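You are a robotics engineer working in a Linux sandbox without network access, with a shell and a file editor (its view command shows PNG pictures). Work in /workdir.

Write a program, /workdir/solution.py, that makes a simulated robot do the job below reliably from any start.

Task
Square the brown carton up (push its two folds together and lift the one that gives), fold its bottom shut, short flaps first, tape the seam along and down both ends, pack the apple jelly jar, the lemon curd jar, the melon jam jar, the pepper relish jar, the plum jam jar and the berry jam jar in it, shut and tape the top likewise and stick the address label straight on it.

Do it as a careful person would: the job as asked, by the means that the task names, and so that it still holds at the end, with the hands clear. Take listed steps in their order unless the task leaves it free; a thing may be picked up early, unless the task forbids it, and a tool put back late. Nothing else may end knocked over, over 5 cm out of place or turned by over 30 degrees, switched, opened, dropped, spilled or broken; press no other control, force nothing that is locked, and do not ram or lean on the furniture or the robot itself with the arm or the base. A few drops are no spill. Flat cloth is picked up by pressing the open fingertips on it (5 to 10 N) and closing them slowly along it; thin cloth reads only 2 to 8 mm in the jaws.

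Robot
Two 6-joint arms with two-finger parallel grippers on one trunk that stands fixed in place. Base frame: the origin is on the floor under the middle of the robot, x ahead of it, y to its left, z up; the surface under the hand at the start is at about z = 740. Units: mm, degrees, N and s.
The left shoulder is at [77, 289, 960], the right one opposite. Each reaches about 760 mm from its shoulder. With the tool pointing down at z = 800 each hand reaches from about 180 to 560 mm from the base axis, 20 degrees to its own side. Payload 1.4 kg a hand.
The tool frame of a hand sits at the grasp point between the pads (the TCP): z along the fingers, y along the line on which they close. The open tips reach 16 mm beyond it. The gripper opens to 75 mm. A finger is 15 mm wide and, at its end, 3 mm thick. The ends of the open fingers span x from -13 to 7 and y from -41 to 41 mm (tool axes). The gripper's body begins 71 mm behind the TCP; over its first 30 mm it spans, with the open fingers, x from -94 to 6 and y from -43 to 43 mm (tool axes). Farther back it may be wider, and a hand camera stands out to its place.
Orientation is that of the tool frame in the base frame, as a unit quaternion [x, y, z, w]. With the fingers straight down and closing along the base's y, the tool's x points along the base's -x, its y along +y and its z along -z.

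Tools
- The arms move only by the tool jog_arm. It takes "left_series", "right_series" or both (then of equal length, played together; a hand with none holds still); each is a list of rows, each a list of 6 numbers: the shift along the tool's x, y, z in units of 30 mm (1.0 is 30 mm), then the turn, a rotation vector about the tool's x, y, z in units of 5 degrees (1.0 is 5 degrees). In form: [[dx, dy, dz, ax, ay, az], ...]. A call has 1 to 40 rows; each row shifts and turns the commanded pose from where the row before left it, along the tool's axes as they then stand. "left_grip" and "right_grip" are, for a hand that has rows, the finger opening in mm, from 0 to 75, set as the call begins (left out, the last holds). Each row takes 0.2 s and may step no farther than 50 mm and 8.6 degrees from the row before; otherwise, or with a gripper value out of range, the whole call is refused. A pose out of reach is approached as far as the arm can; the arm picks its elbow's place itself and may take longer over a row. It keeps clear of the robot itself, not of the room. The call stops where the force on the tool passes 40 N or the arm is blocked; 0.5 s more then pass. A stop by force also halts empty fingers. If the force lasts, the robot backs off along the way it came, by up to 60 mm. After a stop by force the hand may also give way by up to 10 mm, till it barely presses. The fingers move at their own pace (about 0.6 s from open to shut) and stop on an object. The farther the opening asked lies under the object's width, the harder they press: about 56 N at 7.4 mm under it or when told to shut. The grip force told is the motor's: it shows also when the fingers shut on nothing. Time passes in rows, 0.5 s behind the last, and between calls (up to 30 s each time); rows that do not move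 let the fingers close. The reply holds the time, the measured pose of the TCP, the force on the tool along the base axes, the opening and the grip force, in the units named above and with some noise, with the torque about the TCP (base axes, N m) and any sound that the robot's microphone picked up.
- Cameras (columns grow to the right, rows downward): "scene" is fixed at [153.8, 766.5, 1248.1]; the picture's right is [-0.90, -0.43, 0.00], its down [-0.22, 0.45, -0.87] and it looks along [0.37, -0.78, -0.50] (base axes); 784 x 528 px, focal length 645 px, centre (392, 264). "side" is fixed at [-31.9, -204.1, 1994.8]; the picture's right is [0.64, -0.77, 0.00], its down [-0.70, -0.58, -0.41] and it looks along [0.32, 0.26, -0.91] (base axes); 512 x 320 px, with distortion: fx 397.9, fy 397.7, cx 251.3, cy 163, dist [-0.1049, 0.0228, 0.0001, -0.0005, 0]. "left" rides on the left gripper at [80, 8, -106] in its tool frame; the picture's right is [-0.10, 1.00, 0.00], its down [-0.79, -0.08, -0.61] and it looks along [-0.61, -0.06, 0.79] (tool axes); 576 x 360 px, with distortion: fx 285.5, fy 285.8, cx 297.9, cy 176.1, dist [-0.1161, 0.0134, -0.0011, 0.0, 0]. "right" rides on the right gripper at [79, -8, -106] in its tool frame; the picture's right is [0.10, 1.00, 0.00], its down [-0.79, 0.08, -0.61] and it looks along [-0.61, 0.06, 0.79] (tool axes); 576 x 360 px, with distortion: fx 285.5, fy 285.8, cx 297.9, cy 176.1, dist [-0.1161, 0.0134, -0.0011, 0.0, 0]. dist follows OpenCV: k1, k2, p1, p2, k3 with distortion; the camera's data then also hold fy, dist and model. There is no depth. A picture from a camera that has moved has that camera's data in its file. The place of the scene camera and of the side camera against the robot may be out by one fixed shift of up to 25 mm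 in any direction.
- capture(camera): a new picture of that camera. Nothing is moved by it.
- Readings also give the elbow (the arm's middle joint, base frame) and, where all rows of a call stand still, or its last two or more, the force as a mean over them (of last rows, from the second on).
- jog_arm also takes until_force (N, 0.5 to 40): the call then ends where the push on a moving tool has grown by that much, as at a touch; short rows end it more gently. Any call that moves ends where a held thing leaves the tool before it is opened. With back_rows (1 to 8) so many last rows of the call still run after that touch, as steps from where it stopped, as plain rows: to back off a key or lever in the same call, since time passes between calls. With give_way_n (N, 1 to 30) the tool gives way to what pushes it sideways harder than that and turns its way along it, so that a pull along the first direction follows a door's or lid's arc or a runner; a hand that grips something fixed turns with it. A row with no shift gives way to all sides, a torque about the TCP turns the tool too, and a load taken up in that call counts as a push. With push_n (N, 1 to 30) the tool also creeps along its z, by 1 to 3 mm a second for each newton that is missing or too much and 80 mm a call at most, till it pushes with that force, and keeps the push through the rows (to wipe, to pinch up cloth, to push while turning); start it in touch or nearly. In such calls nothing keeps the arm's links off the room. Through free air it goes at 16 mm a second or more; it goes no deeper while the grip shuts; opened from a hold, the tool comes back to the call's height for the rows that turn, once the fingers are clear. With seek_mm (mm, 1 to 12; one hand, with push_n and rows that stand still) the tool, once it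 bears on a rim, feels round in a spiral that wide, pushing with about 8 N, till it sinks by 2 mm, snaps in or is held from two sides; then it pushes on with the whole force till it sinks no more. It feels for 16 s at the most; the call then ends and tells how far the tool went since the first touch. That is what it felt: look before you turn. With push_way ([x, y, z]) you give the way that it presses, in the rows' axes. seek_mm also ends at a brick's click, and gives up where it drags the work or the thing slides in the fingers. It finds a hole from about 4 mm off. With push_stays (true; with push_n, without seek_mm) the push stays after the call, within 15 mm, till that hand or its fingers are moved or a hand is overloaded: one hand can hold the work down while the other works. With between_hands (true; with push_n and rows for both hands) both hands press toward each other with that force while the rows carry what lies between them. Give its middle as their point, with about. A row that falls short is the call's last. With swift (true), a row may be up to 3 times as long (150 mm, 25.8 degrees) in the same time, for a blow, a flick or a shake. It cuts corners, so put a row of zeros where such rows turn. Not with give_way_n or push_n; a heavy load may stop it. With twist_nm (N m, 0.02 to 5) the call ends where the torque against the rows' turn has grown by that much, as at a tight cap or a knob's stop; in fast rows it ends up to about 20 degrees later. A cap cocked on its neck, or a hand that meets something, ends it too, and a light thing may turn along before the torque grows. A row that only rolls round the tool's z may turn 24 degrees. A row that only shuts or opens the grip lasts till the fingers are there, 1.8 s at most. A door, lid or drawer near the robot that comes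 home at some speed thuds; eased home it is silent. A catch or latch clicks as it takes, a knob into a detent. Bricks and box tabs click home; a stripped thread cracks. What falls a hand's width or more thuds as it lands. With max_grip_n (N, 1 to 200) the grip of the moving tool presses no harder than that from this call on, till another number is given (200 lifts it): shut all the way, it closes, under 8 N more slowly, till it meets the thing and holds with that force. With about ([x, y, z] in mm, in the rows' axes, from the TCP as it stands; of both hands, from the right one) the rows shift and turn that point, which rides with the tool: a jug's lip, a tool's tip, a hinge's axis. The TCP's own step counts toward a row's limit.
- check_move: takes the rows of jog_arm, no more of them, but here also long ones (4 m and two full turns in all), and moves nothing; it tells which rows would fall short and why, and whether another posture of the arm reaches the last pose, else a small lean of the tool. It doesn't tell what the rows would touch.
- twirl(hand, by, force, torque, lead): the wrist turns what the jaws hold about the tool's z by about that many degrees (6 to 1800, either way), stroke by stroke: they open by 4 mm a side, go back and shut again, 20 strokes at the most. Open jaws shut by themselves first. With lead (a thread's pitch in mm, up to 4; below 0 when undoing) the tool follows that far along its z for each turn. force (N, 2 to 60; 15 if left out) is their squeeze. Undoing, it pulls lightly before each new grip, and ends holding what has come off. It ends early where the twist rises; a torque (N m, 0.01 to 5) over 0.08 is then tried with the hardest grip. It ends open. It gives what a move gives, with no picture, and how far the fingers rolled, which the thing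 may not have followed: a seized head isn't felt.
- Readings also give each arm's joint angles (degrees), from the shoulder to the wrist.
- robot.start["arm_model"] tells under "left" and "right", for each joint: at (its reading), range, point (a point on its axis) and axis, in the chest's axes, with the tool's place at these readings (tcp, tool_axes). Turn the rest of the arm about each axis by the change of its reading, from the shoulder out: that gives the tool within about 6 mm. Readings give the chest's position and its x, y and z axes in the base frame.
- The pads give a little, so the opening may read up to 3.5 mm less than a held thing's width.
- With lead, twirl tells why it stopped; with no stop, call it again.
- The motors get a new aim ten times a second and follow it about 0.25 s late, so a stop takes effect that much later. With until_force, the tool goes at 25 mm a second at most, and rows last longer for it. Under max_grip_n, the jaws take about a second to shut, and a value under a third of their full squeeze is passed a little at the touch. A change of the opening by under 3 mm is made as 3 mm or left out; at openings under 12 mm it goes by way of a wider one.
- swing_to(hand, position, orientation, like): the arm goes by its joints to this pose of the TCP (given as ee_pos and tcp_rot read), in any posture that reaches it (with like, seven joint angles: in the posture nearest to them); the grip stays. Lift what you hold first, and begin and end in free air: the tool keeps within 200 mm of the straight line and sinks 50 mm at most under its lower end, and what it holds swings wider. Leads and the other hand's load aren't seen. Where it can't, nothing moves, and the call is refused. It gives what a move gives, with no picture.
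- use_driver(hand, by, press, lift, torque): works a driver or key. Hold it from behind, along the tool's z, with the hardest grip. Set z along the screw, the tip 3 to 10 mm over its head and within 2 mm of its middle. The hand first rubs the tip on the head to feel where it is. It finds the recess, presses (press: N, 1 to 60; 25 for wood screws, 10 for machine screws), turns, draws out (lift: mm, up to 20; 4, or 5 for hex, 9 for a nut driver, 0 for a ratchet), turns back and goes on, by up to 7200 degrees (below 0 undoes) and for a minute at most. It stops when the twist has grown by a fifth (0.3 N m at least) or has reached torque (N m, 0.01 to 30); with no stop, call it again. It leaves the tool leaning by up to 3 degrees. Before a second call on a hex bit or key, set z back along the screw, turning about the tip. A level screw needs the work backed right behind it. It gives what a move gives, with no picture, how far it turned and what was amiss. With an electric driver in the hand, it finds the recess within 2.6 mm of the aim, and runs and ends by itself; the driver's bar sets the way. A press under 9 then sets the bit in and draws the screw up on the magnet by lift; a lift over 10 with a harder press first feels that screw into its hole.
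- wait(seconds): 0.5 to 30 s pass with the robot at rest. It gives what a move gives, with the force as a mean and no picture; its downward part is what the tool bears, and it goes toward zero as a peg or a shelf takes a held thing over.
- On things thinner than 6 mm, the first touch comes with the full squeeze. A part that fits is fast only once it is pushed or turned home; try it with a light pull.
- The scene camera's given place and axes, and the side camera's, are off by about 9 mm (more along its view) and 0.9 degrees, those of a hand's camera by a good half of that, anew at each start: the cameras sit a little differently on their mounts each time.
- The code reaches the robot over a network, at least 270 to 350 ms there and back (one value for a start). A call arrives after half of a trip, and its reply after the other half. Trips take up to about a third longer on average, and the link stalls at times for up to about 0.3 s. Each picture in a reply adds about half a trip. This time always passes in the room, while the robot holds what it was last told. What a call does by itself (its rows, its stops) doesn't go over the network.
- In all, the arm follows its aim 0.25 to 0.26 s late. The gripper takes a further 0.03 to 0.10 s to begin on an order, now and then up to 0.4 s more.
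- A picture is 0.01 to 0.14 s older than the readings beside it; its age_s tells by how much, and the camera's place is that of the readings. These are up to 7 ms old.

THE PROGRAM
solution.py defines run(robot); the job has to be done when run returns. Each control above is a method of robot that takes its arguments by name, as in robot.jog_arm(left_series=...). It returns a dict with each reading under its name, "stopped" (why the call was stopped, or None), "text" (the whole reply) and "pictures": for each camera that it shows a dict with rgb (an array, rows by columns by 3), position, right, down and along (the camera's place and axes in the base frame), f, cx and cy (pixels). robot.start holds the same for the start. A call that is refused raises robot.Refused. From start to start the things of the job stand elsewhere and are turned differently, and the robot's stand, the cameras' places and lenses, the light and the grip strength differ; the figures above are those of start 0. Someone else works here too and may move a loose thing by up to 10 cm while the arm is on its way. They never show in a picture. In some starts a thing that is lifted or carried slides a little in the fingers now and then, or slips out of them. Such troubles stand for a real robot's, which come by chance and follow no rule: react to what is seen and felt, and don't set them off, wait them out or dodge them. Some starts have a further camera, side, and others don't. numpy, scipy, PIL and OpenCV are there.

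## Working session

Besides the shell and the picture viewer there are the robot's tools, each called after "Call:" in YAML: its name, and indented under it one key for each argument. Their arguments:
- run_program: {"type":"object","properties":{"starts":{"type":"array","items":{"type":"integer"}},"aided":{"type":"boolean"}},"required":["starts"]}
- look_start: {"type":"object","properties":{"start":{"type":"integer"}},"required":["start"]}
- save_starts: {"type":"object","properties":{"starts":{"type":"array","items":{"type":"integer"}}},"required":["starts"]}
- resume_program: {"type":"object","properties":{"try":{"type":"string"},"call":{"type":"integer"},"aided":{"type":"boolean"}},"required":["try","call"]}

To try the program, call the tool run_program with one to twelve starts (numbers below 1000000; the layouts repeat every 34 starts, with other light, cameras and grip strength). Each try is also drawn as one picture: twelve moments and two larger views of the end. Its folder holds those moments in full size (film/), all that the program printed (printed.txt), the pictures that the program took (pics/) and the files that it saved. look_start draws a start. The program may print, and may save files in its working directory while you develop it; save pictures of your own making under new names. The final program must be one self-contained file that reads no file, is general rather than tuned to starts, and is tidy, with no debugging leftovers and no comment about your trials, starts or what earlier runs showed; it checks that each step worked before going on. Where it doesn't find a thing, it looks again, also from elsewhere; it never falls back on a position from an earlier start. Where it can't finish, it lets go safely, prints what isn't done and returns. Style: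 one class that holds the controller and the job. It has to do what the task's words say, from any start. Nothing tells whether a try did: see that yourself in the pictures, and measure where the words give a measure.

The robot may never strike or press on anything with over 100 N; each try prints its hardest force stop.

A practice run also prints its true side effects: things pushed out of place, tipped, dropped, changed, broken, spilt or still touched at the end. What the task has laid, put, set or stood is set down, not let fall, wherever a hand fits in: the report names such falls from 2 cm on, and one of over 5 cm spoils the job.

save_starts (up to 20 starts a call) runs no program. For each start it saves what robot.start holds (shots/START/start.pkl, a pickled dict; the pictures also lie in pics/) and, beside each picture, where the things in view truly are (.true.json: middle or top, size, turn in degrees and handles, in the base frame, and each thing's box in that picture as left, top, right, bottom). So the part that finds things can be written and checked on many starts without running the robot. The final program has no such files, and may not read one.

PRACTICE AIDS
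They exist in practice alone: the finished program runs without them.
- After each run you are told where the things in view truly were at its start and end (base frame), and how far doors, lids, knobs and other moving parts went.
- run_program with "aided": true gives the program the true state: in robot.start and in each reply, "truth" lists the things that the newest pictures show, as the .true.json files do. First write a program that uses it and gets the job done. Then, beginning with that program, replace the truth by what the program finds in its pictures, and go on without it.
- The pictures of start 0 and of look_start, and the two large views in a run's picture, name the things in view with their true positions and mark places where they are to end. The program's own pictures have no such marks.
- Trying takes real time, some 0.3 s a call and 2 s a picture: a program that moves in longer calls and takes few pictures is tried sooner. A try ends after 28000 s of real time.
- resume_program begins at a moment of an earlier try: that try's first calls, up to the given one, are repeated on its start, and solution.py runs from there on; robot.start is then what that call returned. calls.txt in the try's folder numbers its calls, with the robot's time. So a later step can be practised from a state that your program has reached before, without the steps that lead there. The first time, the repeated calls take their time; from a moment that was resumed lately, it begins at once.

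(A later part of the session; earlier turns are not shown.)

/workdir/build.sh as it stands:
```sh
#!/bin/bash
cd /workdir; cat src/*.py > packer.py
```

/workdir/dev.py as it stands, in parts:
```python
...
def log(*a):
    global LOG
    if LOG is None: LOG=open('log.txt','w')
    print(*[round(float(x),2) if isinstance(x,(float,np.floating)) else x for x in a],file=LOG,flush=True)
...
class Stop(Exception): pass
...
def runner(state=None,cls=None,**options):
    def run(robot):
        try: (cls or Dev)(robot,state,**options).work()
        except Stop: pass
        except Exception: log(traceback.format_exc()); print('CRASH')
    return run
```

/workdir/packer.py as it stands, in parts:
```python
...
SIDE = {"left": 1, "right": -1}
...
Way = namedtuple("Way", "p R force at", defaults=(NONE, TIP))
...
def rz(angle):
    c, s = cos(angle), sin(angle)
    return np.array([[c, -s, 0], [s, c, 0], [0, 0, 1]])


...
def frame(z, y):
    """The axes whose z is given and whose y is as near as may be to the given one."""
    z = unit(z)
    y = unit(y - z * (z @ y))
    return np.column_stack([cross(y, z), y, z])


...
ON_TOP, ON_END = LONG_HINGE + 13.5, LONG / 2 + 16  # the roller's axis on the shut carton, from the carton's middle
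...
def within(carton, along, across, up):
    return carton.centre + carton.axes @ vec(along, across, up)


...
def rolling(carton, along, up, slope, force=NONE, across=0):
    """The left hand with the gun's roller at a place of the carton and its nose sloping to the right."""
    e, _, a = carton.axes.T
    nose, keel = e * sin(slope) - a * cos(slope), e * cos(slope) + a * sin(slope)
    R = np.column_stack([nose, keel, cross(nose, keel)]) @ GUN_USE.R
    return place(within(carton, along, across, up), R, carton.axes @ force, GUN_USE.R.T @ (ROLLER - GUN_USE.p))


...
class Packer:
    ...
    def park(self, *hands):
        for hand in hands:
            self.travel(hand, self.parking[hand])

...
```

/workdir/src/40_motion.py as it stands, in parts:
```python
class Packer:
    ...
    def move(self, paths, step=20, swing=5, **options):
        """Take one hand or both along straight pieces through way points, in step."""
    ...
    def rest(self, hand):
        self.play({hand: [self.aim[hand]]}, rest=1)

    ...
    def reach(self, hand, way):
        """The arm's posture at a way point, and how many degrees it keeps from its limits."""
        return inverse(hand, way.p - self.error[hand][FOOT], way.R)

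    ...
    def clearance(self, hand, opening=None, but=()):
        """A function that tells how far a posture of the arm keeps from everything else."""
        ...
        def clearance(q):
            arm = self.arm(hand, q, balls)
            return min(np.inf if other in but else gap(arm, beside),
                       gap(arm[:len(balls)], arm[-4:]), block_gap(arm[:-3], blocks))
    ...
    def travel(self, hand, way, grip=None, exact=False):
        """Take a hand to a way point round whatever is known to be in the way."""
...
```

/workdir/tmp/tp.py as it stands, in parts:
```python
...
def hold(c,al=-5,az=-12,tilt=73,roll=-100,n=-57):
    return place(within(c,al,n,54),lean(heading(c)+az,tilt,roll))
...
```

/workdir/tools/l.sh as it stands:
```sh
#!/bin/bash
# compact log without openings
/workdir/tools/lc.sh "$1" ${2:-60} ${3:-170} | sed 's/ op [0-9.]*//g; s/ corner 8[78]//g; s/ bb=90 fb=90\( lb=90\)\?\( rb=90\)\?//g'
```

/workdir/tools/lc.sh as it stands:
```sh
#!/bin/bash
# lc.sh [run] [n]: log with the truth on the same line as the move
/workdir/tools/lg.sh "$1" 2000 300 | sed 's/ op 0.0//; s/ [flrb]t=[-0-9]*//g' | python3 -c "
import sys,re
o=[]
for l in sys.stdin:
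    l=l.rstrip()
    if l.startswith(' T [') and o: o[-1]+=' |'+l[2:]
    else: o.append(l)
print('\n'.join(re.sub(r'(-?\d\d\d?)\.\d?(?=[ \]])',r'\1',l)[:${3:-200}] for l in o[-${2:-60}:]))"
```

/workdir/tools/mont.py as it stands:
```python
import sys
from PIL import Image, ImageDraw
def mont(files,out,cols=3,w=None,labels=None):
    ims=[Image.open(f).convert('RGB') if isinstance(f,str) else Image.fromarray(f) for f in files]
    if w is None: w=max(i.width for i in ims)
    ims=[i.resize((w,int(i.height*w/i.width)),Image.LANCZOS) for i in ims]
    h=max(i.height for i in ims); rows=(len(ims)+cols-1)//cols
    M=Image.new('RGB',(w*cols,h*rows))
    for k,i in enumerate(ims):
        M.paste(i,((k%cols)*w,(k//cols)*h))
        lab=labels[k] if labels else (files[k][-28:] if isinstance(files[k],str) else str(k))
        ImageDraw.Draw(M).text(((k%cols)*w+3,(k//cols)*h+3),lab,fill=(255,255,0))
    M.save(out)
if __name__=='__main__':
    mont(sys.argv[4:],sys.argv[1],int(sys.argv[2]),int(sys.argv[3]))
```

View /workdir/runs/110_start0/film.png

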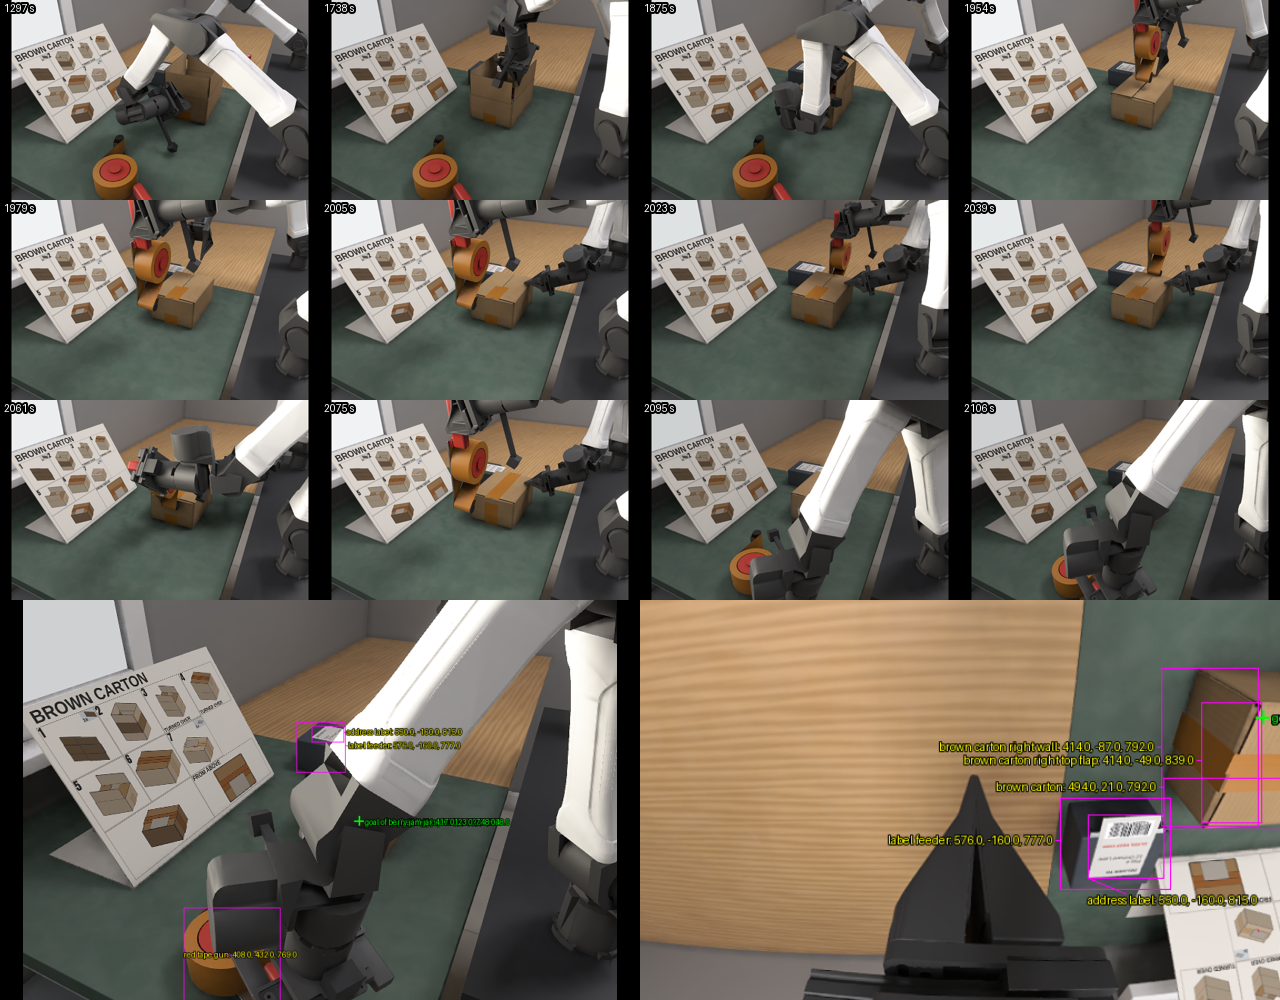

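```bash
cd /workdir; tools/l.sh "" 400 | grep -v "carton 36\| E [0-9]" | head -62
```

```text
resumed /workdir/runs/108_start0/12.state 0.8
== 12 pack the jars
 T track [385 -19 792] yaw 0.5
 604 locate lemon curd 24 True [435 -415 0. ] moved [-6.6 1.3 0. ] err [-6. 1.9 0. ]
 608 take right lemon curd 49 miss [0.9 -0.2 -1.3]
 T track [382 -18 792] yaw -1.0
 629 locate apple jelly 24 True [366 -492 0. ] moved [4.8 3.2 0. ] err [2.7 4.6 0. ]
 633 take right apple jelly 49 miss [2.7 -1.6 0.5]
 T track [377 -17 792] yaw -3.6
 654 locate pepper relish 24 True [283 -570 0. ] moved [2.4 4.5 0. ] err [-1.4 0.6 0. ]
 657 take right pepper relish 50 miss [1. -1.3 -0.7]
 T track [377 -17 792] yaw -3.6
 676 locate melon jam 24 True [357 -412 0. ] moved [-0.5 -2.9 0. ] err [-3.2 -0.9 0. ]
 680 take right melon jam 49 miss [5.1 -1.1 -0.9]
 T track [379 -17 792] yaw -2.4
 700 locate plum jam 24 True [279 -494 0. ] moved [4.4 -1.8 0. ] err [2.2 -0.3 0. ]
 704 take right plum jam 49 miss [1.9 -2.6 -0.6]
 T track [379 -17 792 ] yaw -2.4
 727 locate berry jam 24 True [281 -400 0. ] moved [4.9 5.2 0. ] err [2.2 0.3 0. ]
 731 take right berry jam 49 miss [-0.7 -0.6 -1.5]
 740 set_down:1483 r [410 -11 803] miss [2.1 2.2 5.5] | [380 -16 792] yaw -2.4
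 742 set_down:1485 r [406 -13 789] miss [-1.8 1. 1.3] | [380 -16 792] yaw -2.4
 744 release:1479 r [407 -13 789 ] miss [-0.3 1. 1. ]
 745 pack:1609 r [379 -17 972] miss [-1.1 -3.9 -2.4]
 T end [379 -17 792 ] yaw -2.4
MARK 13 call 747 t 1682.3
== 13 fold the top's right flap
 T track [379 -17 792 ] yaw -2.4
 753 nip:1776 l [309 75 939 ] miss [2.8 -0.8 0.3]
 754 nip:1776 l [306 74 937 ] miss [-0.1 -1.7 -1.8]
 755 nip:1776 l [305 75 938] miss [-0.6 -0.5 -0.6]
 756 nip:1777 l [305 50 902] miss [-0.1 -1.4 1.5]
 757 take:1472 l [303 50 902] miss [-1.7 -1.6 1.1]
 757 take left carton's flap 2.6 miss [-1.7 -1.6 1.1]
 758 tow:1650 l [340 89 902] miss [0.6 -0.4 1.2] | [416 21 792] yaw -3.0 bb=90 lb=90
 760 short_flap:1795 r [404 -128 899] miss [-0.3 -1. -3.1] | [416 20 792 ] yaw -2.9
 762 short_flap:1795 r [404 -127 900] miss [-0.8 0.4 -2.5] | [416 20 792 ] yaw -2.9
 764 short_flap:1795 r [402 -127 900] miss [-3. 0.4 -2.1] | [416 20 792 ] yaw -2.9
 766 short_flap:1797 r [403 -36 869] miss [-9.7 -2.9 -0.9] | [416 20 791] yaw -2.9 rb=90
 768 short_flap:1799 r [404 -30 848] miss [-9.4 -4.3 9.5] | [416 20 792 ] yaw -2.9 rb=90
 770 short_flap:1802 r [416 -30 816] miss [3.2 2.4 2.8] | [416 20 792] yaw -2.8 bb=90 rb=90
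 772 short_flap:1804 r [402 -107 908] miss [-2.8 -3.3 -4.4] | [416 20 792 ] yaw -2.8
 774 release:1479 l [340 88 902] miss [0.4 -1.1 1.3]
 775 short_flap:1806 l [343 116 942] miss [2.7 -0.2 -0.5]
 T end [416 20 792 ] yaw -2.8 rb=90
MARK 14 call 777 t 1754.0
== 14 fold the top's left flap
 T track [416 20 792 ] yaw -2.8
 783 nip:1776 r [334 -78 935] miss [0.1 -3.2 -3.3]
 784 nip:1776 r [335 -76 937] miss [0.8 -1.8 -1.3]
 785 nip:1776 r [333 -73 937] miss [-1.2 1.2 -1.3]
 786 nip:1777 r [334 -50 902] miss [-1.8 0.1 1.6]
 787 take:1472 r [334 -49 902] miss [-0.9 0.8 1.6]
 787 take right carton's flap 2.6 miss [-0.9 0.8 1.6]
 788 short_flap:1795 l [416 163 899] miss [0.2 1.7 -3.5] | [416 20 792 ] yaw -2.9
 790 short_flap:1795 l [413 162 900] miss [-3.6 0.2 -2.7] | [416 20 792 ] yaw -2.9
 792 short_flap:1795 l [416 161 900] miss [0.3 -1. -2.3] | [416 20 792 ] yaw -2.9
 794 short_flap:1797 l [415 68 869] miss [-2.5 1.1 -1.1] | [416 21 792 ] yaw -2.9 lb=90
 796 short_flap:1799 l [416 64 836] miss [-1.2 4.2 -3. ] | [416 21 791] yaw -2.9 lb=90
 798 short_flap:1802 l [414 70 810] miss [-3.5 3.6 -3.6] | [416 21 792] yaw -2.7 fb=90 lb=90
 800 short_flap:1804 l [416 137 910] miss [0.9 -0.8 -2. ] | [416 20 792 ] yaw -2.9
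 802 release:1479 r [333 -50 900] miss [-1.9 -0.1 -0.3]
```

```bash
cd /workdir; cat > exp/look.py <<'E'
from dev import *
class E(Dev):
    def steps(s):
        def f():
            s.park('left','right')
            c=s.carton
            for hand,along in (('left',-105),('right',105)):
                sd=SIDE[hand]
                eye=within(c,along-sd*190,-60,150); tgt=within(c,along,0,10)
                seat_p,seat_R=s.seat[hand]
                best=None
                for roll in range(-180,180,15):
                    Rc=frame(tgt-eye,-Z)@rz(roll); R=Rc@seat_R.T; w=Way(eye-R@seat_p,R); m=min(s.reach(hand,w)[1],s.clearance(hand)(s.reach(hand,w)[0]))
                    if best is None or m>best[0]: best=m,w
                log(hand,best[0]); s.travel(hand,best[1],grip=75); s.rest(hand); s.robot.capture(camera=hand); s.park(hand)
            s.robot.capture(camera='scene'); raise Stop()
        return [('look',f)]
E
cat > solution.py <<'E'
import sys; sys.path[:0]=['/workdir','/workdir/exp']
from look import *
run=runner(cls=E,strict=True)
E
```

```text
(no output)
```

Call:
resume_program:
  try: "110_start0"
  call: 955
  aided: true

```text
start 0: the program ran to its end; ended at 2137 s after 11 calls; force stops 0; side effects: none; picture: runs/111_start0/film.png
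truly, at the start (base frame, mm): brown carton middle [380.0, 230.0, 742.0], turned -90.0 degrees; apple jelly jar middle [265.0, -85.0, 761.0], turned -99.0 degrees; brown carton inside top [335.0, 230.0, 818.0], turned -90.0 degrees; lemon curd jar middle [234.0, -181.0, 761.0], turned -174.0 degrees; melon jam jar middle [347.0, -85.0, 761.0], turned -81.0 degrees; pepper relish jar middle [356.0, -225.0, 761.0], turned -9.0 degrees; plum jam jar middle [450.0, -66.0, 761.0], turned -143.0 degrees; berry jam jar middle [552.0, 11.0, 761.0], turned 52.0 degrees; address label middle [550.0, -160.0, 815.0], turned -90.0 degrees; brown carton back bottom flap middle [291.0, 80.0, 751.0], turned to 0.0 degrees (shut 90.0, open 0.0); brown carton back wall middle [380.0, 80.0, 751.0], turned to 178.0 degrees (shut 90.0, open 0.0); brown carton right bottom flap middle [295.0, 50.0, 744.0], turned to -0.0 degrees (shut 90.0, open 0.0); brown carton right wall middle [380.0, 50.0, 744.0], turned to 2.0 degrees (shut 90.0, open 0.0); brown carton front bottom flap middle [291.0, 230.0, 742.0], turned to 0.0 degrees (shut 90.0, open 0.0); brown carton back top flap middle [469.0, 80.0, 751.0], turned to 0.0 degrees (shut 90.0, open 0.0); brown carton left bottom flap middle [295.0, 260.0, 748.0], turned to 0.0 degrees (shut 90.0, open 0.0)
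truly, at the end (base frame, mm): brown carton middle [493.0, 23.0, 792.0], turned -91.0 degrees; apple jelly jar middle [451.0, 99.0, 769.0], turned -16.0 degrees; brown carton inside top [416.0, 25.0, 748.0], turned -91.0 degrees; lemon curd jar middle [379.0, 93.0, 769.0], turned -150.0 degrees; melon jam jar middle [461.0, -53.0, 769.0], turned -32.0 degrees; pepper relish jar middle [383.0, -53.0, 769.0], turned 113.0 degrees; plum jam jar middle [382.0, 29.0, 767.0], turned -53.0 degrees; berry jam jar middle [454.0, 28.0, 765.0], turned -101.0 degrees; address label middle [550.0, -160.0, 815.0], turned -90.0 degrees; brown carton right wall middle [414.0, -85.0, 792.0], turned to 87.4 degrees (shut 90.0, open 0.0); brown carton right top flap middle [413.0, -47.0, 839.0], turned to 89.8 degrees (shut 90.0, open 0.0); label feeder middle [576.0, -160.0, 777.0], turned -90.0 degrees; brown carton right bottom flap middle [413.0, -47.0, 745.0], turned to 89.7 degrees (shut 90.0, open 0.0); brown carton back top flap middle [378.0, 19.0, 843.0], turned to 90.1 degrees (shut 90.0, open 0.0); brown carton back wall middle [340.0, 20.0, 792.0], turned to 92.6 degrees (shut 90.0, open 0.0); brown carton front top flap middle [455.0, 24.0, 843.0], turned to 90.0 degrees (shut 90.0, open 0.0)
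truly, parts that move: brown carton back bottom flap turns from 90 (shut) to 0 (open) degrees: 0 at the start, 0 to 90 on the way, 90 at the end; brown carton back wall turns from 90 (shut) to 0 (open) degrees: 178 at the start, 92.6 to 178 on the way, 92.6 at the end; brown carton right bottom flap turns from 90 (shut) to 0 (open) degrees: -0 at the start, -0 to 89.7 on the way, 89.7 at the end; brown carton right wall turns from 90 (shut) to 0 (open) degrees: 2 at the start, 2 to 87.4 on the way, 87.4 at the end; brown carton front bottom flap turns from 90 (shut) to 0 (open) degrees: 0 at the start, 0 to 90 on the way, 90 at the end; brown carton back top flap turns from 90 (shut) to 0 (open) degrees: 0 at the start, -0.7 to 90.3 on the way, 90.1 at the end; brown carton left bottom flap turns from 90 (shut) to 0 (open) degrees: 0 at the start, 0 to 89.7 on the way, 89.7 at the end; brown carton left wall turns from 90 (shut) to 0 (open) degrees: 87.4 at the start, 87.4 to 87.4 on the way, 87.4 at the end
```

```bash
cd /workdir; cat runs/111_start0/log.txt | cut -c1-200; ls runs/111_start0/pics/*.png | tail -4; python tools/mont.py tmp/m.png 2 784 $(ls runs/111_start0/pics/*.png | tail -3)
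```

```text
resumed /workdir/runs/110_start0/18.state 6.3
left 49.34
right 47.87
runs/111_start0/pics/1035_left.png
runs/111_start0/pics/1039_right.png
runs/111_start0/pics/1041_scene.png
```

View /workdir/tmp/m.png

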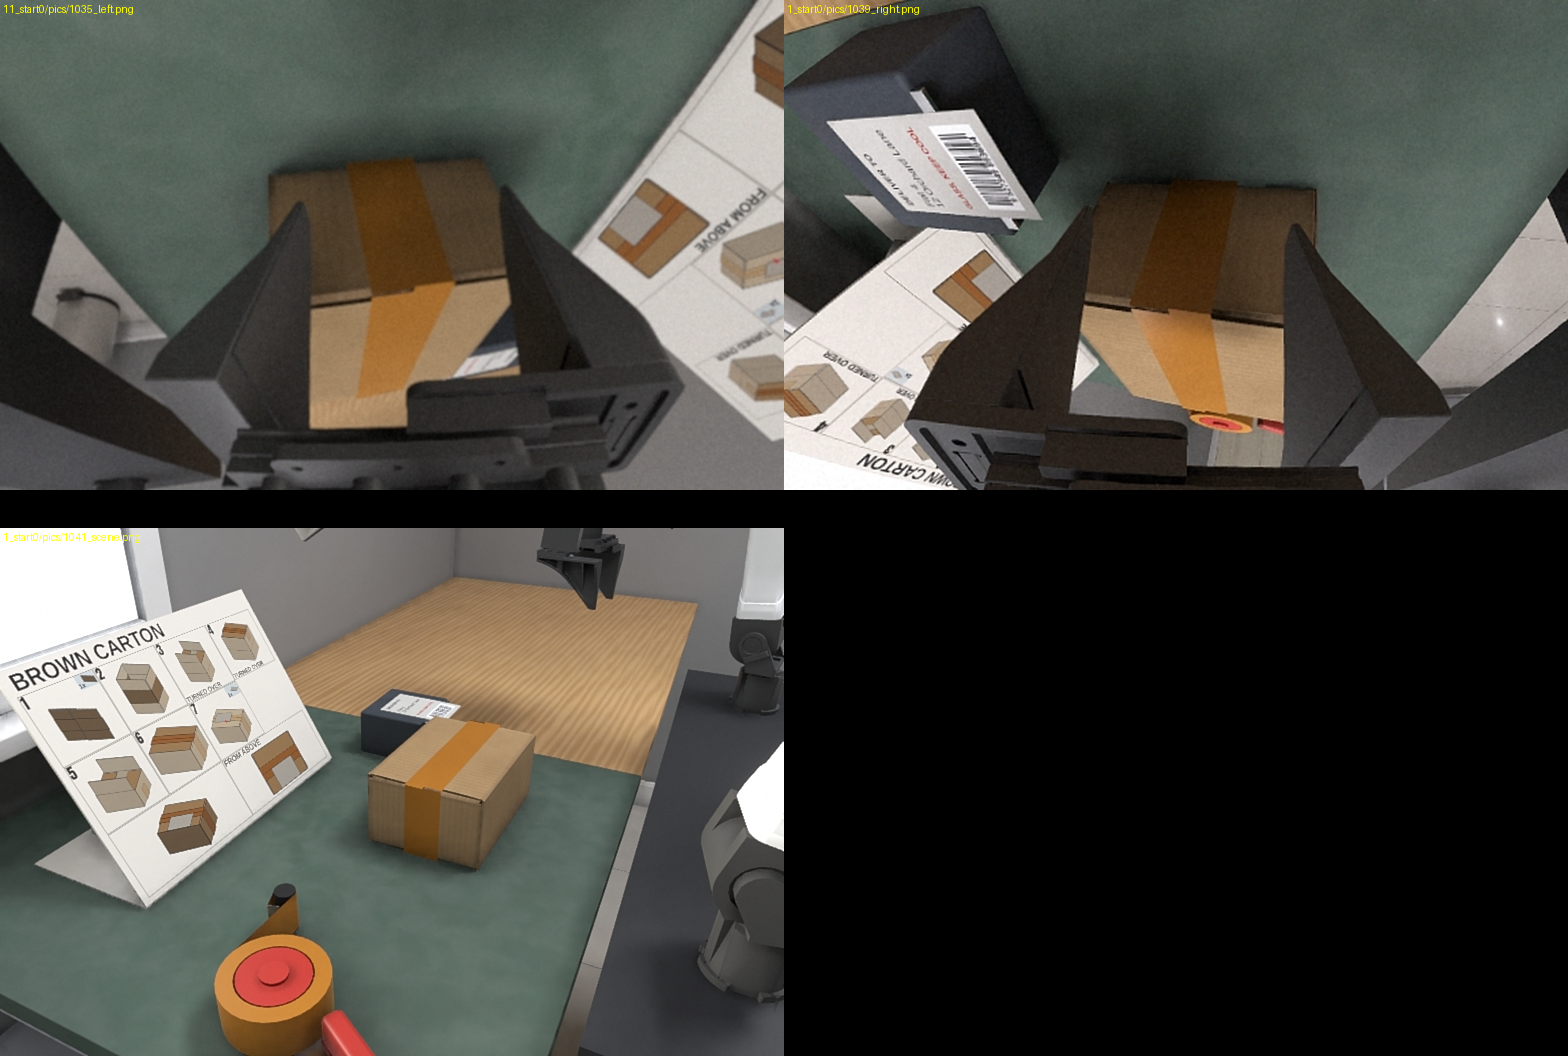

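```bash
cd /workdir; cat > exp/fine.py <<'E'
from dev import *
class E(Dev):
    def roll_on_end(self, hand, heights, slope, hold):
        carton, side = self.carton, SIDE[hand]
        for up, push in ((heights[0], 1.5), *((h,4.5) for h in np.linspace(*heights,9)), (heights[1], 0)):
            way = rolling(carton, -side * ON_END, up, slope, X * side * push)
            self.move({"left": [way], "right": [hold._replace(force=hold.force - way.force / 2)]}, step=3.5)
E
cat > solution.py <<'E'
import sys; sys.path[:0]=['/workdir','/workdir/exp']
from fine import *
run=runner(cls=E,strict=True,verbose=1)
E
```

```text
(no output)
```

Call:
resume_program:
  try: "110_start0"
  call: 887
  aided: true

```text
start 0: the program ran to its end; ended at 2206 s after 94 calls; force stops 0; side effects: parcel back top is still touched; picture: runs/112_start0/film.png
truly, at the start (base frame, mm): brown carton middle [380.0, 230.0, 742.0], turned -90.0 degrees; apple jelly jar middle [265.0, -85.0, 761.0], turned -99.0 degrees; brown carton inside top [335.0, 230.0, 818.0], turned -90.0 degrees; lemon curd jar middle [234.0, -181.0, 761.0], turned -174.0 degrees; melon jam jar middle [347.0, -85.0, 761.0], turned -81.0 degrees; pepper relish jar middle [356.0, -225.0, 761.0], turned -9.0 degrees; plum jam jar middle [450.0, -66.0, 761.0], turned -143.0 degrees; berry jam jar middle [552.0, 11.0, 761.0], turned 52.0 degrees; address label middle [550.0, -160.0, 815.0], turned -90.0 degrees; brown carton back bottom flap middle [291.0, 80.0, 751.0], turned to 0.0 degrees (shut 90.0, open 0.0); brown carton back wall middle [380.0, 80.0, 751.0], turned to 178.0 degrees (shut 90.0, open 0.0); brown carton right bottom flap middle [295.0, 50.0, 744.0], turned to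 -0.0 degrees (shut 90.0, open 0.0); brown carton right wall middle [380.0, 50.0, 744.0], turned to 2.0 degrees (shut 90.0, open 0.0); brown carton front bottom flap middle [291.0, 230.0, 742.0], turned to 0.0 degrees (shut 90.0, open 0.0); brown carton back top flap middle [469.0, 80.0, 751.0], turned to 0.0 degrees (shut 90.0, open 0.0); brown carton left bottom flap middle [295.0, 260.0, 748.0], turned to 0.0 degrees (shut 90.0, open 0.0)
truly, at the end (base frame, mm): brown carton middle [504.0, 65.0, 792.0], turned -90.0 degrees; apple jelly jar middle [460.0, 141.0, 769.0], turned -11.0 degrees; brown carton inside top [427.0, 65.0, 748.0], turned -90.0 degrees; lemon curd jar middle [390.0, 133.0, 769.0], turned -144.0 degrees; melon jam jar middle [477.0, -8.0, 769.0], turned -26.0 degrees; pepper relish jar middle [401.0, -9.0, 769.0], turned 105.0 degrees; plum jam jar middle [390.0, 64.0, 765.0], turned -63.0 degrees; berry jam jar middle [463.0, 68.0, 765.0], turned -99.0 degrees; address label middle [550.0, -160.0, 815.0], turned -90.0 degrees; brown carton right top flap middle [426.0, -7.0, 839.0], turned to 90.0 degrees (shut 90.0, open 0.0); brown carton left top flap middle [429.0, 130.0, 839.0], turned to 90.0 degrees (shut 90.0, open 0.0); brown carton left wall middle [427.0, 168.0, 792.0], turned to 87.4 degrees (shut 90.0, open 0.0); brown carton right wall middle [427.0, -45.0, 792.0], turned to 87.4 degrees (shut 90.0, open 0.0); brown carton back top flap middle [388.0, 58.0, 843.0], turned to 90.3 degrees (shut 90.0, open 0.0); brown carton front top flap middle [466.0, 65.0, 843.0], turned to 90.1 degrees (shut 90.0, open 0.0); brown carton right bottom flap middle [426.0, -7.0, 745.0], turned to 89.7 degrees (shut 90.0, open 0.0)
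truly, parts that move: brown carton back bottom flap turns from 90 (shut) to 0 (open) degrees: 0 at the start, 0 to 90 on the way, 90 at the end; brown carton back wall turns from 90 (shut) to 0 (open) degrees: 178 at the start, 92.6 to 178 on the way, 92.6 at the end; brown carton right bottom flap turns from 90 (shut) to 0 (open) degrees: -0 at the start, -0 to 89.7 on the way, 89.7 at the end; brown carton right wall turns from 90 (shut) to 0 (open) degrees: 2 at the start, 2 to 87.4 on the way, 87.4 at the end; brown carton front bottom flap turns from 90 (shut) to 0 (open) degrees: 0 at the start, 0 to 90 on the way, 90 at the end; brown carton back top flap turns from 90 (shut) to 0 (open) degrees: 0 at the start, -0.6 to 90.3 on the way, 90.3 at the end; brown carton left bottom flap turns from 90 (shut) to 0 (open) degrees: 0 at the start, 0 to 89.7 on the way, 89.7 at the end; brown carton left wall turns from 90 (shut) to 0 (open) degrees: 87.4 at the start, 87.4 to 87.4 on the way, 87.4 at the end
```

```bash
cd /workdir; tools/l.sh "" 300 | grep -v "carton 36\| E [0-9]" | sed 's/ r \[35[0-9] .*//' | tail -110
```

```text
resumed /workdir/runs/110_start0/17.state 2.4
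== 17 tape the top
 T track [412 22 791] yaw -1.6
 892 tape:1940
 893 tape:1940
 894 tape:1941
 895 tape:1941
 895 feel {'right': -0.4}
 896 tape:1944
 897 tape:1945 l [406 -116 800] miss [-1.7 -3.2 5.1]
 898 tape:1945 l [409 -114 798] miss [0.8 -1.8 2.6]
 899 tape:1945 l [408 -113 796] miss [-0.2 -1. 1.3]
 900 tape:1947 l [407 -102 795] miss [-1.7 -4.8 -0.2]
 !! 901 ['heard: rip']
 901 tape:1947 l [406 -102 794] miss [-2.4 -4.2 -0.9]
 902 tape:1947 l [407 -101 798] miss [-1.8 -4.1 -2.1]
 !! 903 ['heard: rip']
 903 tape:1947 l [407 -101 801] miss [-1.6 -3.5 -4. ]
 904 tape:1947 l [407 -101 807] miss [-1. -3.4 -3.4]
 905 tape:1947 l [407 -101 811] miss [-1.1 -3.4 -4.4]
 906 tape:1947 l [407 -101 816] miss [-1. -3.8 -4.4]
 !! 907 ['heard: rip']
 907 tape:1947 l [408 -101 821] miss [-0.2 -4.1 -4.1]
 908 tape:1947 l [408 -101 823] miss [-0.3 -4. -7.2]
 909 tape:1947 l [408 -101 829] miss [-0.1 -3.8 -6.4]
 910 tape:1947 l [410 -100 831] miss [1.5 -2.9 -4. ]
 911 tape:1948 l [408 -80 866 ] miss [-0.6 -4. -1.5]
 !! 912 ['heard: rip']
 912 roll_on_top:1907 l [403 -73 853] miss [-5.5 0.7 -5.4]
 913 roll_on_top:1907 l [408 -77 852] miss [-1.2 -3.9 -0.5]
 913 feel {'left': 5.8}
 !! 914 ['heard: rip, rip, rip, rip, rip']
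 914 roll_on_top:1909 l [413 107 854] miss [0.1 -3.8 2.1]
 915 roll_on_top:1910 l [415 113 854] miss [1.7 -1.8 -0.4]
 916 tape:1950 l [417 160 832 ] miss [2.7 5.3 0.5]
 917 tape:1951 l [409 138 834] miss [-4.7 -5.4 4.7]
 918 tape:1951 l [409 138 834] miss [-4.6 -6.2 5.4]
 919 tape:1951 l [410 137 829] miss [-4.2 -6.4 5. ]
 920 tape:1951 l [410 138 824] miss [-4. -5.9 5.4]
 921 tape:1951 l [410 138 819] miss [-3.8 -5.9 5.2]
 !! 922 ['heard: rip']
 922 tape:1951 l [410 138 814] miss [-3.8 -6. 5.1]
 923 tape:1951 l [410 137 809] miss [-3.7 -6.3 5.6]
 !! 924 ['heard: rip']
 924 tape:1951 l [409 137 805] miss [-4.4 -6.3 6.8]
 925 tape:1951 l [409 137 799] miss [-5.2 -6.4 6.2]
 926 tape:1951 l [408 138 795] miss [-5.4 -6.1 6.9]
 927 tape:1951 l [412 142 793] miss [-2.2 -1.9 4.6]
 !! 928 ['heard: snap']
 928 tape:1952 l [426 286 907] miss [8.7 2.9 4.2]
 929 tape:1953
 931 put_gun:1872 l [341 452 769] miss [3.4 -3. 4.8]
 932 put_gun:1872 l [341 452 768] miss [3.4 -3.4 4. ]
 933 put_gun:1872 l [341 453 767] miss [3.9 -2.1 2.9]
 934 set_down:1483 l [347 454 761] miss [9.4 -1.6 8.6]
 935 set_down:1485 l [344 453 748] miss [6.3 -1.9 5.4]
 936 release:1479 l [343 467 744] miss [5.7 11 2. ]
 937 put_gun:1875 l [339 467 818] miss [1.3 11 -1.2]
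 T end [413 23 791] yaw -1.3 lb=90
MARK 18 call 939 t 2105.3
== 18 put the tape gun back
 940 approach:1435 l [346 463 826] miss [4.3 10 -0.4]
 941 approach:1435 l [337 451 822] miss [-4.6 -1.5 -4.2]
 942 approach:1435 l [345 452 827] miss [3.5 -0.3 1.3]
 943 locate gun 24 True [412 432 -30] moved [10 -6.5 -0.5] err [4.7 -1.7 -0.7]
 944 approach:1435 l [357 451 827] miss [4.2 4.1 1. ]
 945 approach:1435 l [350 447 824] miss [-2. 0.4 -2.2]
 946 approach:1435 l [351 447 826] miss [-1.5 -0. -0.4]
 947 locate gun 24 True [411 432 -30] moved [-1. 0. 0.2] err [3.7 -1.7 -0.5]
 948 take_gun:1865 l [350 447 752] miss [-1.4 -0.1 0.5]
 949 take:1472 l [350 447 752 ] miss [-1.6 0.4 0.4]
 949 take left gun 21 miss [-2.8 -0.1 -0.5]
 950 take_gun:1868 l [352 447 769] miss [1. 0.3 -1.7]
 951 put_gun:1872 l [342 432 772] miss [-3.8 -0.1 1.3]
 952 put_gun:1872 l [344 432 770] miss [-1.8 0.4 -1.2]
 953 put_gun:1872 l [347 431 771] miss [0.4 -0.6 0. ]
 954 set_down:1483 l [344 431 759] miss [-1.8 -1.2 0.2]
 955 set_down:1485 l [345 431 751] miss [-1.4 -1.4 2.2]
 956 release:1479 l [345 431 752] miss [-1.4 -0.9 2.7]
 957 put_gun:1875 l [352 433 828] miss [5.6 1.4 1.7]
 960 locate gun 36 True [400 454 5.5] moved [-2.7 -1. -0.3] err [1.4 1.5 0.3]
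 T end [413 22 791] yaw -1.3
MARK 19 call 962 t 2153.0
== 19 make room for the label
 966 locate label 36 True [545 -157 0.4] moved [-1.9 0.1 0. ] err [-1.8 0.7 0.2]
 T track [413 22 791] yaw -1.5 rb=90
 972 slide:1516 l [413 101 890] miss [0.4 -0.2 -1.7]
 973 slide:1516 r [412 -53 887] miss [-1.1 4.5 -4.3]
 974 slide:1517 l [414 100 890] miss [1. -0.9 -1.5] r [411 -59 891] miss [-2. -0.9 -0.6]
 975 slide:1517 l [412 101 890] miss [-0.3 -0.1 -1.2] r [415 -59 893] miss [1.5 -1.4 1.5]
 976 slide:1518 l [407 105 847] miss [-5.8 4. 0.5] r [407 -63 849] miss [-6.2 -4.8 2.3]
 977 slide:1518 l [407 105 847] miss [-5.8 4. 0. ] r [407 -63 849] miss [-6.3 -5. 0.1]
 977 feel {'left': -0.5, 'right': -2.5}
 978 slide:1524 l [413 154 847] miss [-1.6 9.3 0.2] r [412 -14 850] miss [-2.6 0.9 0.6]
 979 slide:1528 l [415 145 847] miss [-0.6 7.3 0.3] r [419 -22 850] miss [2.5 -6.4 0.7]
 !! 980 ['right hand out of reach, approached as far as the arm can: row 3 (row 3: the arm would meet the other arm; short by 6.0 mm and 1.0 degrees)']
 980 TROUBLE make room for the label a place was out of reach
 at ['make_room_for_label:2016', 'shift:1671', 'slide:1528', 'move:1053', 'play:1041']
 T trouble [424 63 791] yaw 0.2 rb=90
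```

```bash
cd /workdir; wc -l src/*.py; cat tools/go.sh; cat src/60_jars.py
```

```text
   183 src/10_geometry.py
    28 src/20_model.py
   101 src/30_shapes.py
   120 src/33_things.py
   240 src/36_vision.py
    23 src/38_kinds.py
   224 src/39_poses.py
   251 src/40_motion.py
   239 src/50_seeing.py
    56 src/55_watching.py
   144 src/60_jars.py
    64 src/62_placing.py
    98 src/65_opening.py
   184 src/70_shutting.py
    83 src/75_turning.py
    60 src/80_job.py
  2098 total
#!/bin/bash
# go.sh 'runner arguments'
cd /workdir; ./build.sh; python -c "import packer" || exit 1
printf "import sys; sys.path.insert(0,'/workdir')\nfrom dev import runner\nrun=runner($1)\n" > solution.py

    # ------------------------------------------------------------ carrying

    def take(self, hand, name, width, weight=0, centre=NONE, balls=()):
        """Shut the fingers on a thing of about that width, and from now on reckon with its load."""
        self.require(np.linalg.norm(self.miss(hand)) < 13, f"the {hand} hand's fingers did not get about the {name}")
        opening = self.grip(hand, max(width - 10, 0))
        self.require(abs(opening - width) < min(5, 0.75 * width), f"the {hand} hand missed the {name}")
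        self.holding, self.load[hand], self.carried[hand] = name, (weight, centre), np.reshape(balls, (-1, 4))
        self.taken = hand, self.way[hand], opening

    def release(self, hand, opening):
        self.holding, self.load[hand], self.carried[hand] = None, (0.0, NONE), np.zeros((0, 4))
        self.grip(hand, opening)

    def set_down(self, hand, way, opening):
        """Lower what is held till something bears it, and let it go."""
        self.go(hand, raised(way, 8), step=10)
        self.load[hand] = (0.0, NONE)
        self.go(hand, raised(way, -2), step=5)
        self.release(hand, opening)

    def strokes(self, hand, name, path, contact, opening):
        """Ways for fingertips to go with a point of a thing through places (x, y, yaw), each as far as
        it can, the longest first. Open fingers turn with the thing."""
        room, strokes = self.room(hand, opening, [name, "table"]), []
        for azimuth, tilt in product(range(-180, 180, 20), (0, 15, 28)):
            ways = (place(at * (1, 1, 0) + rz(at[2]) @ contact, lean(azimuth + at[2] * bool(opening), tilt)) for at in path)
            strokes.append(list(takewhile(lambda way: room(way, raised(way, 50)) > 8, ways)))
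        return sorted(filter(len, strokes), key=lambda ways: -len(ways) - room(ways[0], ways[-1]) / 10)[:12]

    def slide(self, name, path, top, span, weight):
        """Press on top of a thing and slide it along a path: with both hands, span apart, if they
        can, else with one. Gives the place reached."""
        path = np.array(list(takewhile(lambda at: abs(at[2] - path[0, 2]) < 64, path)))
        across = rz(-(path[0, 2] + path[-1, 2]) / 2) @ Y * span / 2

        def length(pair):
            def apart(ways):
                return gap(*(self.arm(h, self.reach(h, way)[0], hand_balls(h, 0)) for h, way in zip(HANDS, ways))) > 12
            return len(list(takewhile(apart, zip(*pair))))
        pair = max(product(*(self.strokes(h, name, path, Z * top + across * SIDE[h], 0) for h in HANDS)), key=length, default=())
        if length(pair) >= min(len(path), 6):
            strokes, opening = {hand: ways[:length(pair)] for hand, ways in zip(HANDS, pair)}, 0
        else:
            singles = [(hand, ways) for hand, offset in product(HANDS, (NONE, X, -X, Y, -Y))
                       for ways in self.strokes(hand, name, path, Z * top + offset * span / 4, 75)[:1]]
            self.require(singles, "cannot slide the carton")
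            strokes, opening = dict([max(singles, key=lambda single: len(single[1]))]), 75
        for hand in HANDS:
            self.travel(hand, raised(strokes[hand][0], 45) if hand in strokes else self.parking[hand], grip=opening)
        self.settle(*strokes)
        depths = self.feel({hand: ways[0]._replace(force=-5 * Z) for hand, ways in strokes.items()})
        self.require(max(map(abs, depths.values())) < 11, "the fingers did not come down on the carton")
        press, drag = (8 + weight / 2) / len(strokes), (8 + 1.5 * weight) / 4 / len(strokes)

        def dragging(hand, way, toward):
            return raised(way, -depths[hand])._replace(force=unit(toward * (1, 1, 0) + 0.5 * Z) * (drag, drag, 0) - press * Z)
        self.move({hand: [dragging(hand, b, b.p - a.p) for a, b in zip(ways[:1] + ways, ways)]
                   for hand, ways in strokes.items()}, step=16, rest=2)
        for _ in range(2):
            short = {h: (ways[-1].p + ways[-1].R @ TIP - self.point(h)) * (1, 1, 0) for h, ways in strokes.items()}
            self.move({h: [dragging(h, raised(self.shifted(h, 0.7 * by), depths[h]), by)] for h, by in short.items()}, rest=2)
        self.move({hand: [self.shifted(hand, NONE), self.shifted(hand, 50 * Z)] for hand in strokes})
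        return path[min(map(len, strokes.values())) - 1]

    # ------------------------------------------------------------ the jars

    def jar_hold(self, hand, name, spot, tilt, height):
        """The roomiest way to hold a jar that stands on a spot, with its room."""
        room = self.room(hand, ABOUT_JAR, [name])
        ways = [on_jar(spot, azimuth, tilt, height) for azimuth in range(-180, 180, 10)]
        return max(((room(way, over(way), raised(way, 60)), way) for way in ways), key=lambda result: result[0])

    def pick_jar(self, hand, name, tilt, height):
        self.approach(hand, name, lambda spot: over(self.jar_hold(hand, name, spot, tilt, height)[1]), ABOUT_JAR)
        way = place(vec(*self.places[name][:2], height), self.way[hand].R, at=self.way[hand].at)
        self.go(hand, over(way, 0.6), way, step=10, exact=True)
        middle = way.at + way.R.T @ Z * ((TABLE + JAR_TOP) / 2 - height)
        self.take(hand, name, 50, JAR_WEIGHT, middle, [*middle, 33])
        self.go(hand, raised(way, 25), step=10)

    def free_spots(self, name, xs, ys):
        """Spots on the table where a jar has room, those nearest to the right arm first."""
        obstacles, edge = self.obstacles([name, "table"]), self.places["table edge"][0]
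        return sorted((vec(x, y, 0) for y, x in product(ys, xs)
                       if x > edge + 42 and block_gap(vec([x, y, JAR_TOP, 26]), obstacles) > 22), key=stretch)

    def jar_move(self, name):
        """A hand, a tilt and a way point that bring a jar aside, or else nearer; None if there is none."""
        first, count = max(self.places["table edge"][0] + 45, 280), len(self.jars_in_the_way())
        aside = self.free_spots(name, first + np.arange(3) * 84, ASIDE - np.arange(5) * 84)
        aside = aside[:count][::-1] + aside[count:count + 2]
        nearer = [spot for spot in self.free_spots(name, range(420, 601, 45), range(-300, 1, 50))
                  if stretch(spot) < stretch(self.places[name]) - 30]
        for least, (hand, spots) in product((6, 0, -6), (("right", aside), ("right", nearer), ("left", nearer))):
            tilts = [tilt for tilt in (10, 25, 40, -15, 50, 56, 63, 65)
                     if self.jar_hold(hand, name, self.places[name], tilt, CARRY_HEIGHT)[0] > least]
            for spot, tilt in product(spots, tilts):
                room, way = self.jar_hold(hand, name, spot, tilt, CARRY_HEIGHT)
                if room > least:
                    return hand, tilt, way
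        return None

    def jars_in_the_way(self):
        names = [name for name in JAR_HUES if self.places[name][1] > ASIDE + 25]
        return sorted(names, key=lambda name: stretch(self.places[name]))

    def clear_table(self):
        """Stand the jars at the side, and fetch those behind the carton once that has been drawn nearer."""
        for _ in range(14):
            waiting = self.jars_in_the_way()
            if not waiting:
                return
            name, move = next(((name, move) for name in waiting if (move := self.jar_move(name))), (None, None))
            if not move:
                self.slide_flat(self.turning_spot())
                self.require(any(map(self.jar_move, waiting)), f"cannot reach the {waiting[0]}")
                continue
            hand, tilt, way = move
            self.park(OTHER[hand])
            self.pick_jar(hand, name, tilt, CARRY_HEIGHT)
            self.travel(hand, raised(way, 25))
            self.set_down(hand, way, ABOUT_JAR)
            self.places[name] = vec(*(way.p + way.R @ way.at)[:2], 0)
            self.go(hand, over(way))
            if not self.locate(name, self.look(hand), 24):
                self.seek(hand, name)
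        raise self.Failed("the jars do not stay aside")

    def pack(self):
        for slot in SLOTS[len(self.packed):]:
            name = max((name for name in JAR_HUES if name not in self.packed), key=lambda name: stretch(self.places[name]) / 50
                       + min(self.jar_hold("right", name, self.places[name], slot.tilt, slot.hold)[0], 6))
            self.shift(self.packing_ease)
            self.pick_jar("right", name, slot.tilt, slot.hold)
            above, entry, *inside, down = into_slot(self.carton, slot)
            self.travel("right", above)
            self.go("right", entry, exact=True)
            self.go("right", *inside, step=10, exact=True)
            self.set_down("right", down, 60)
            self.packed.append(name)
            del self.places[name]
            self.go("right", *inside[::-1], entry, above, step=10)
```

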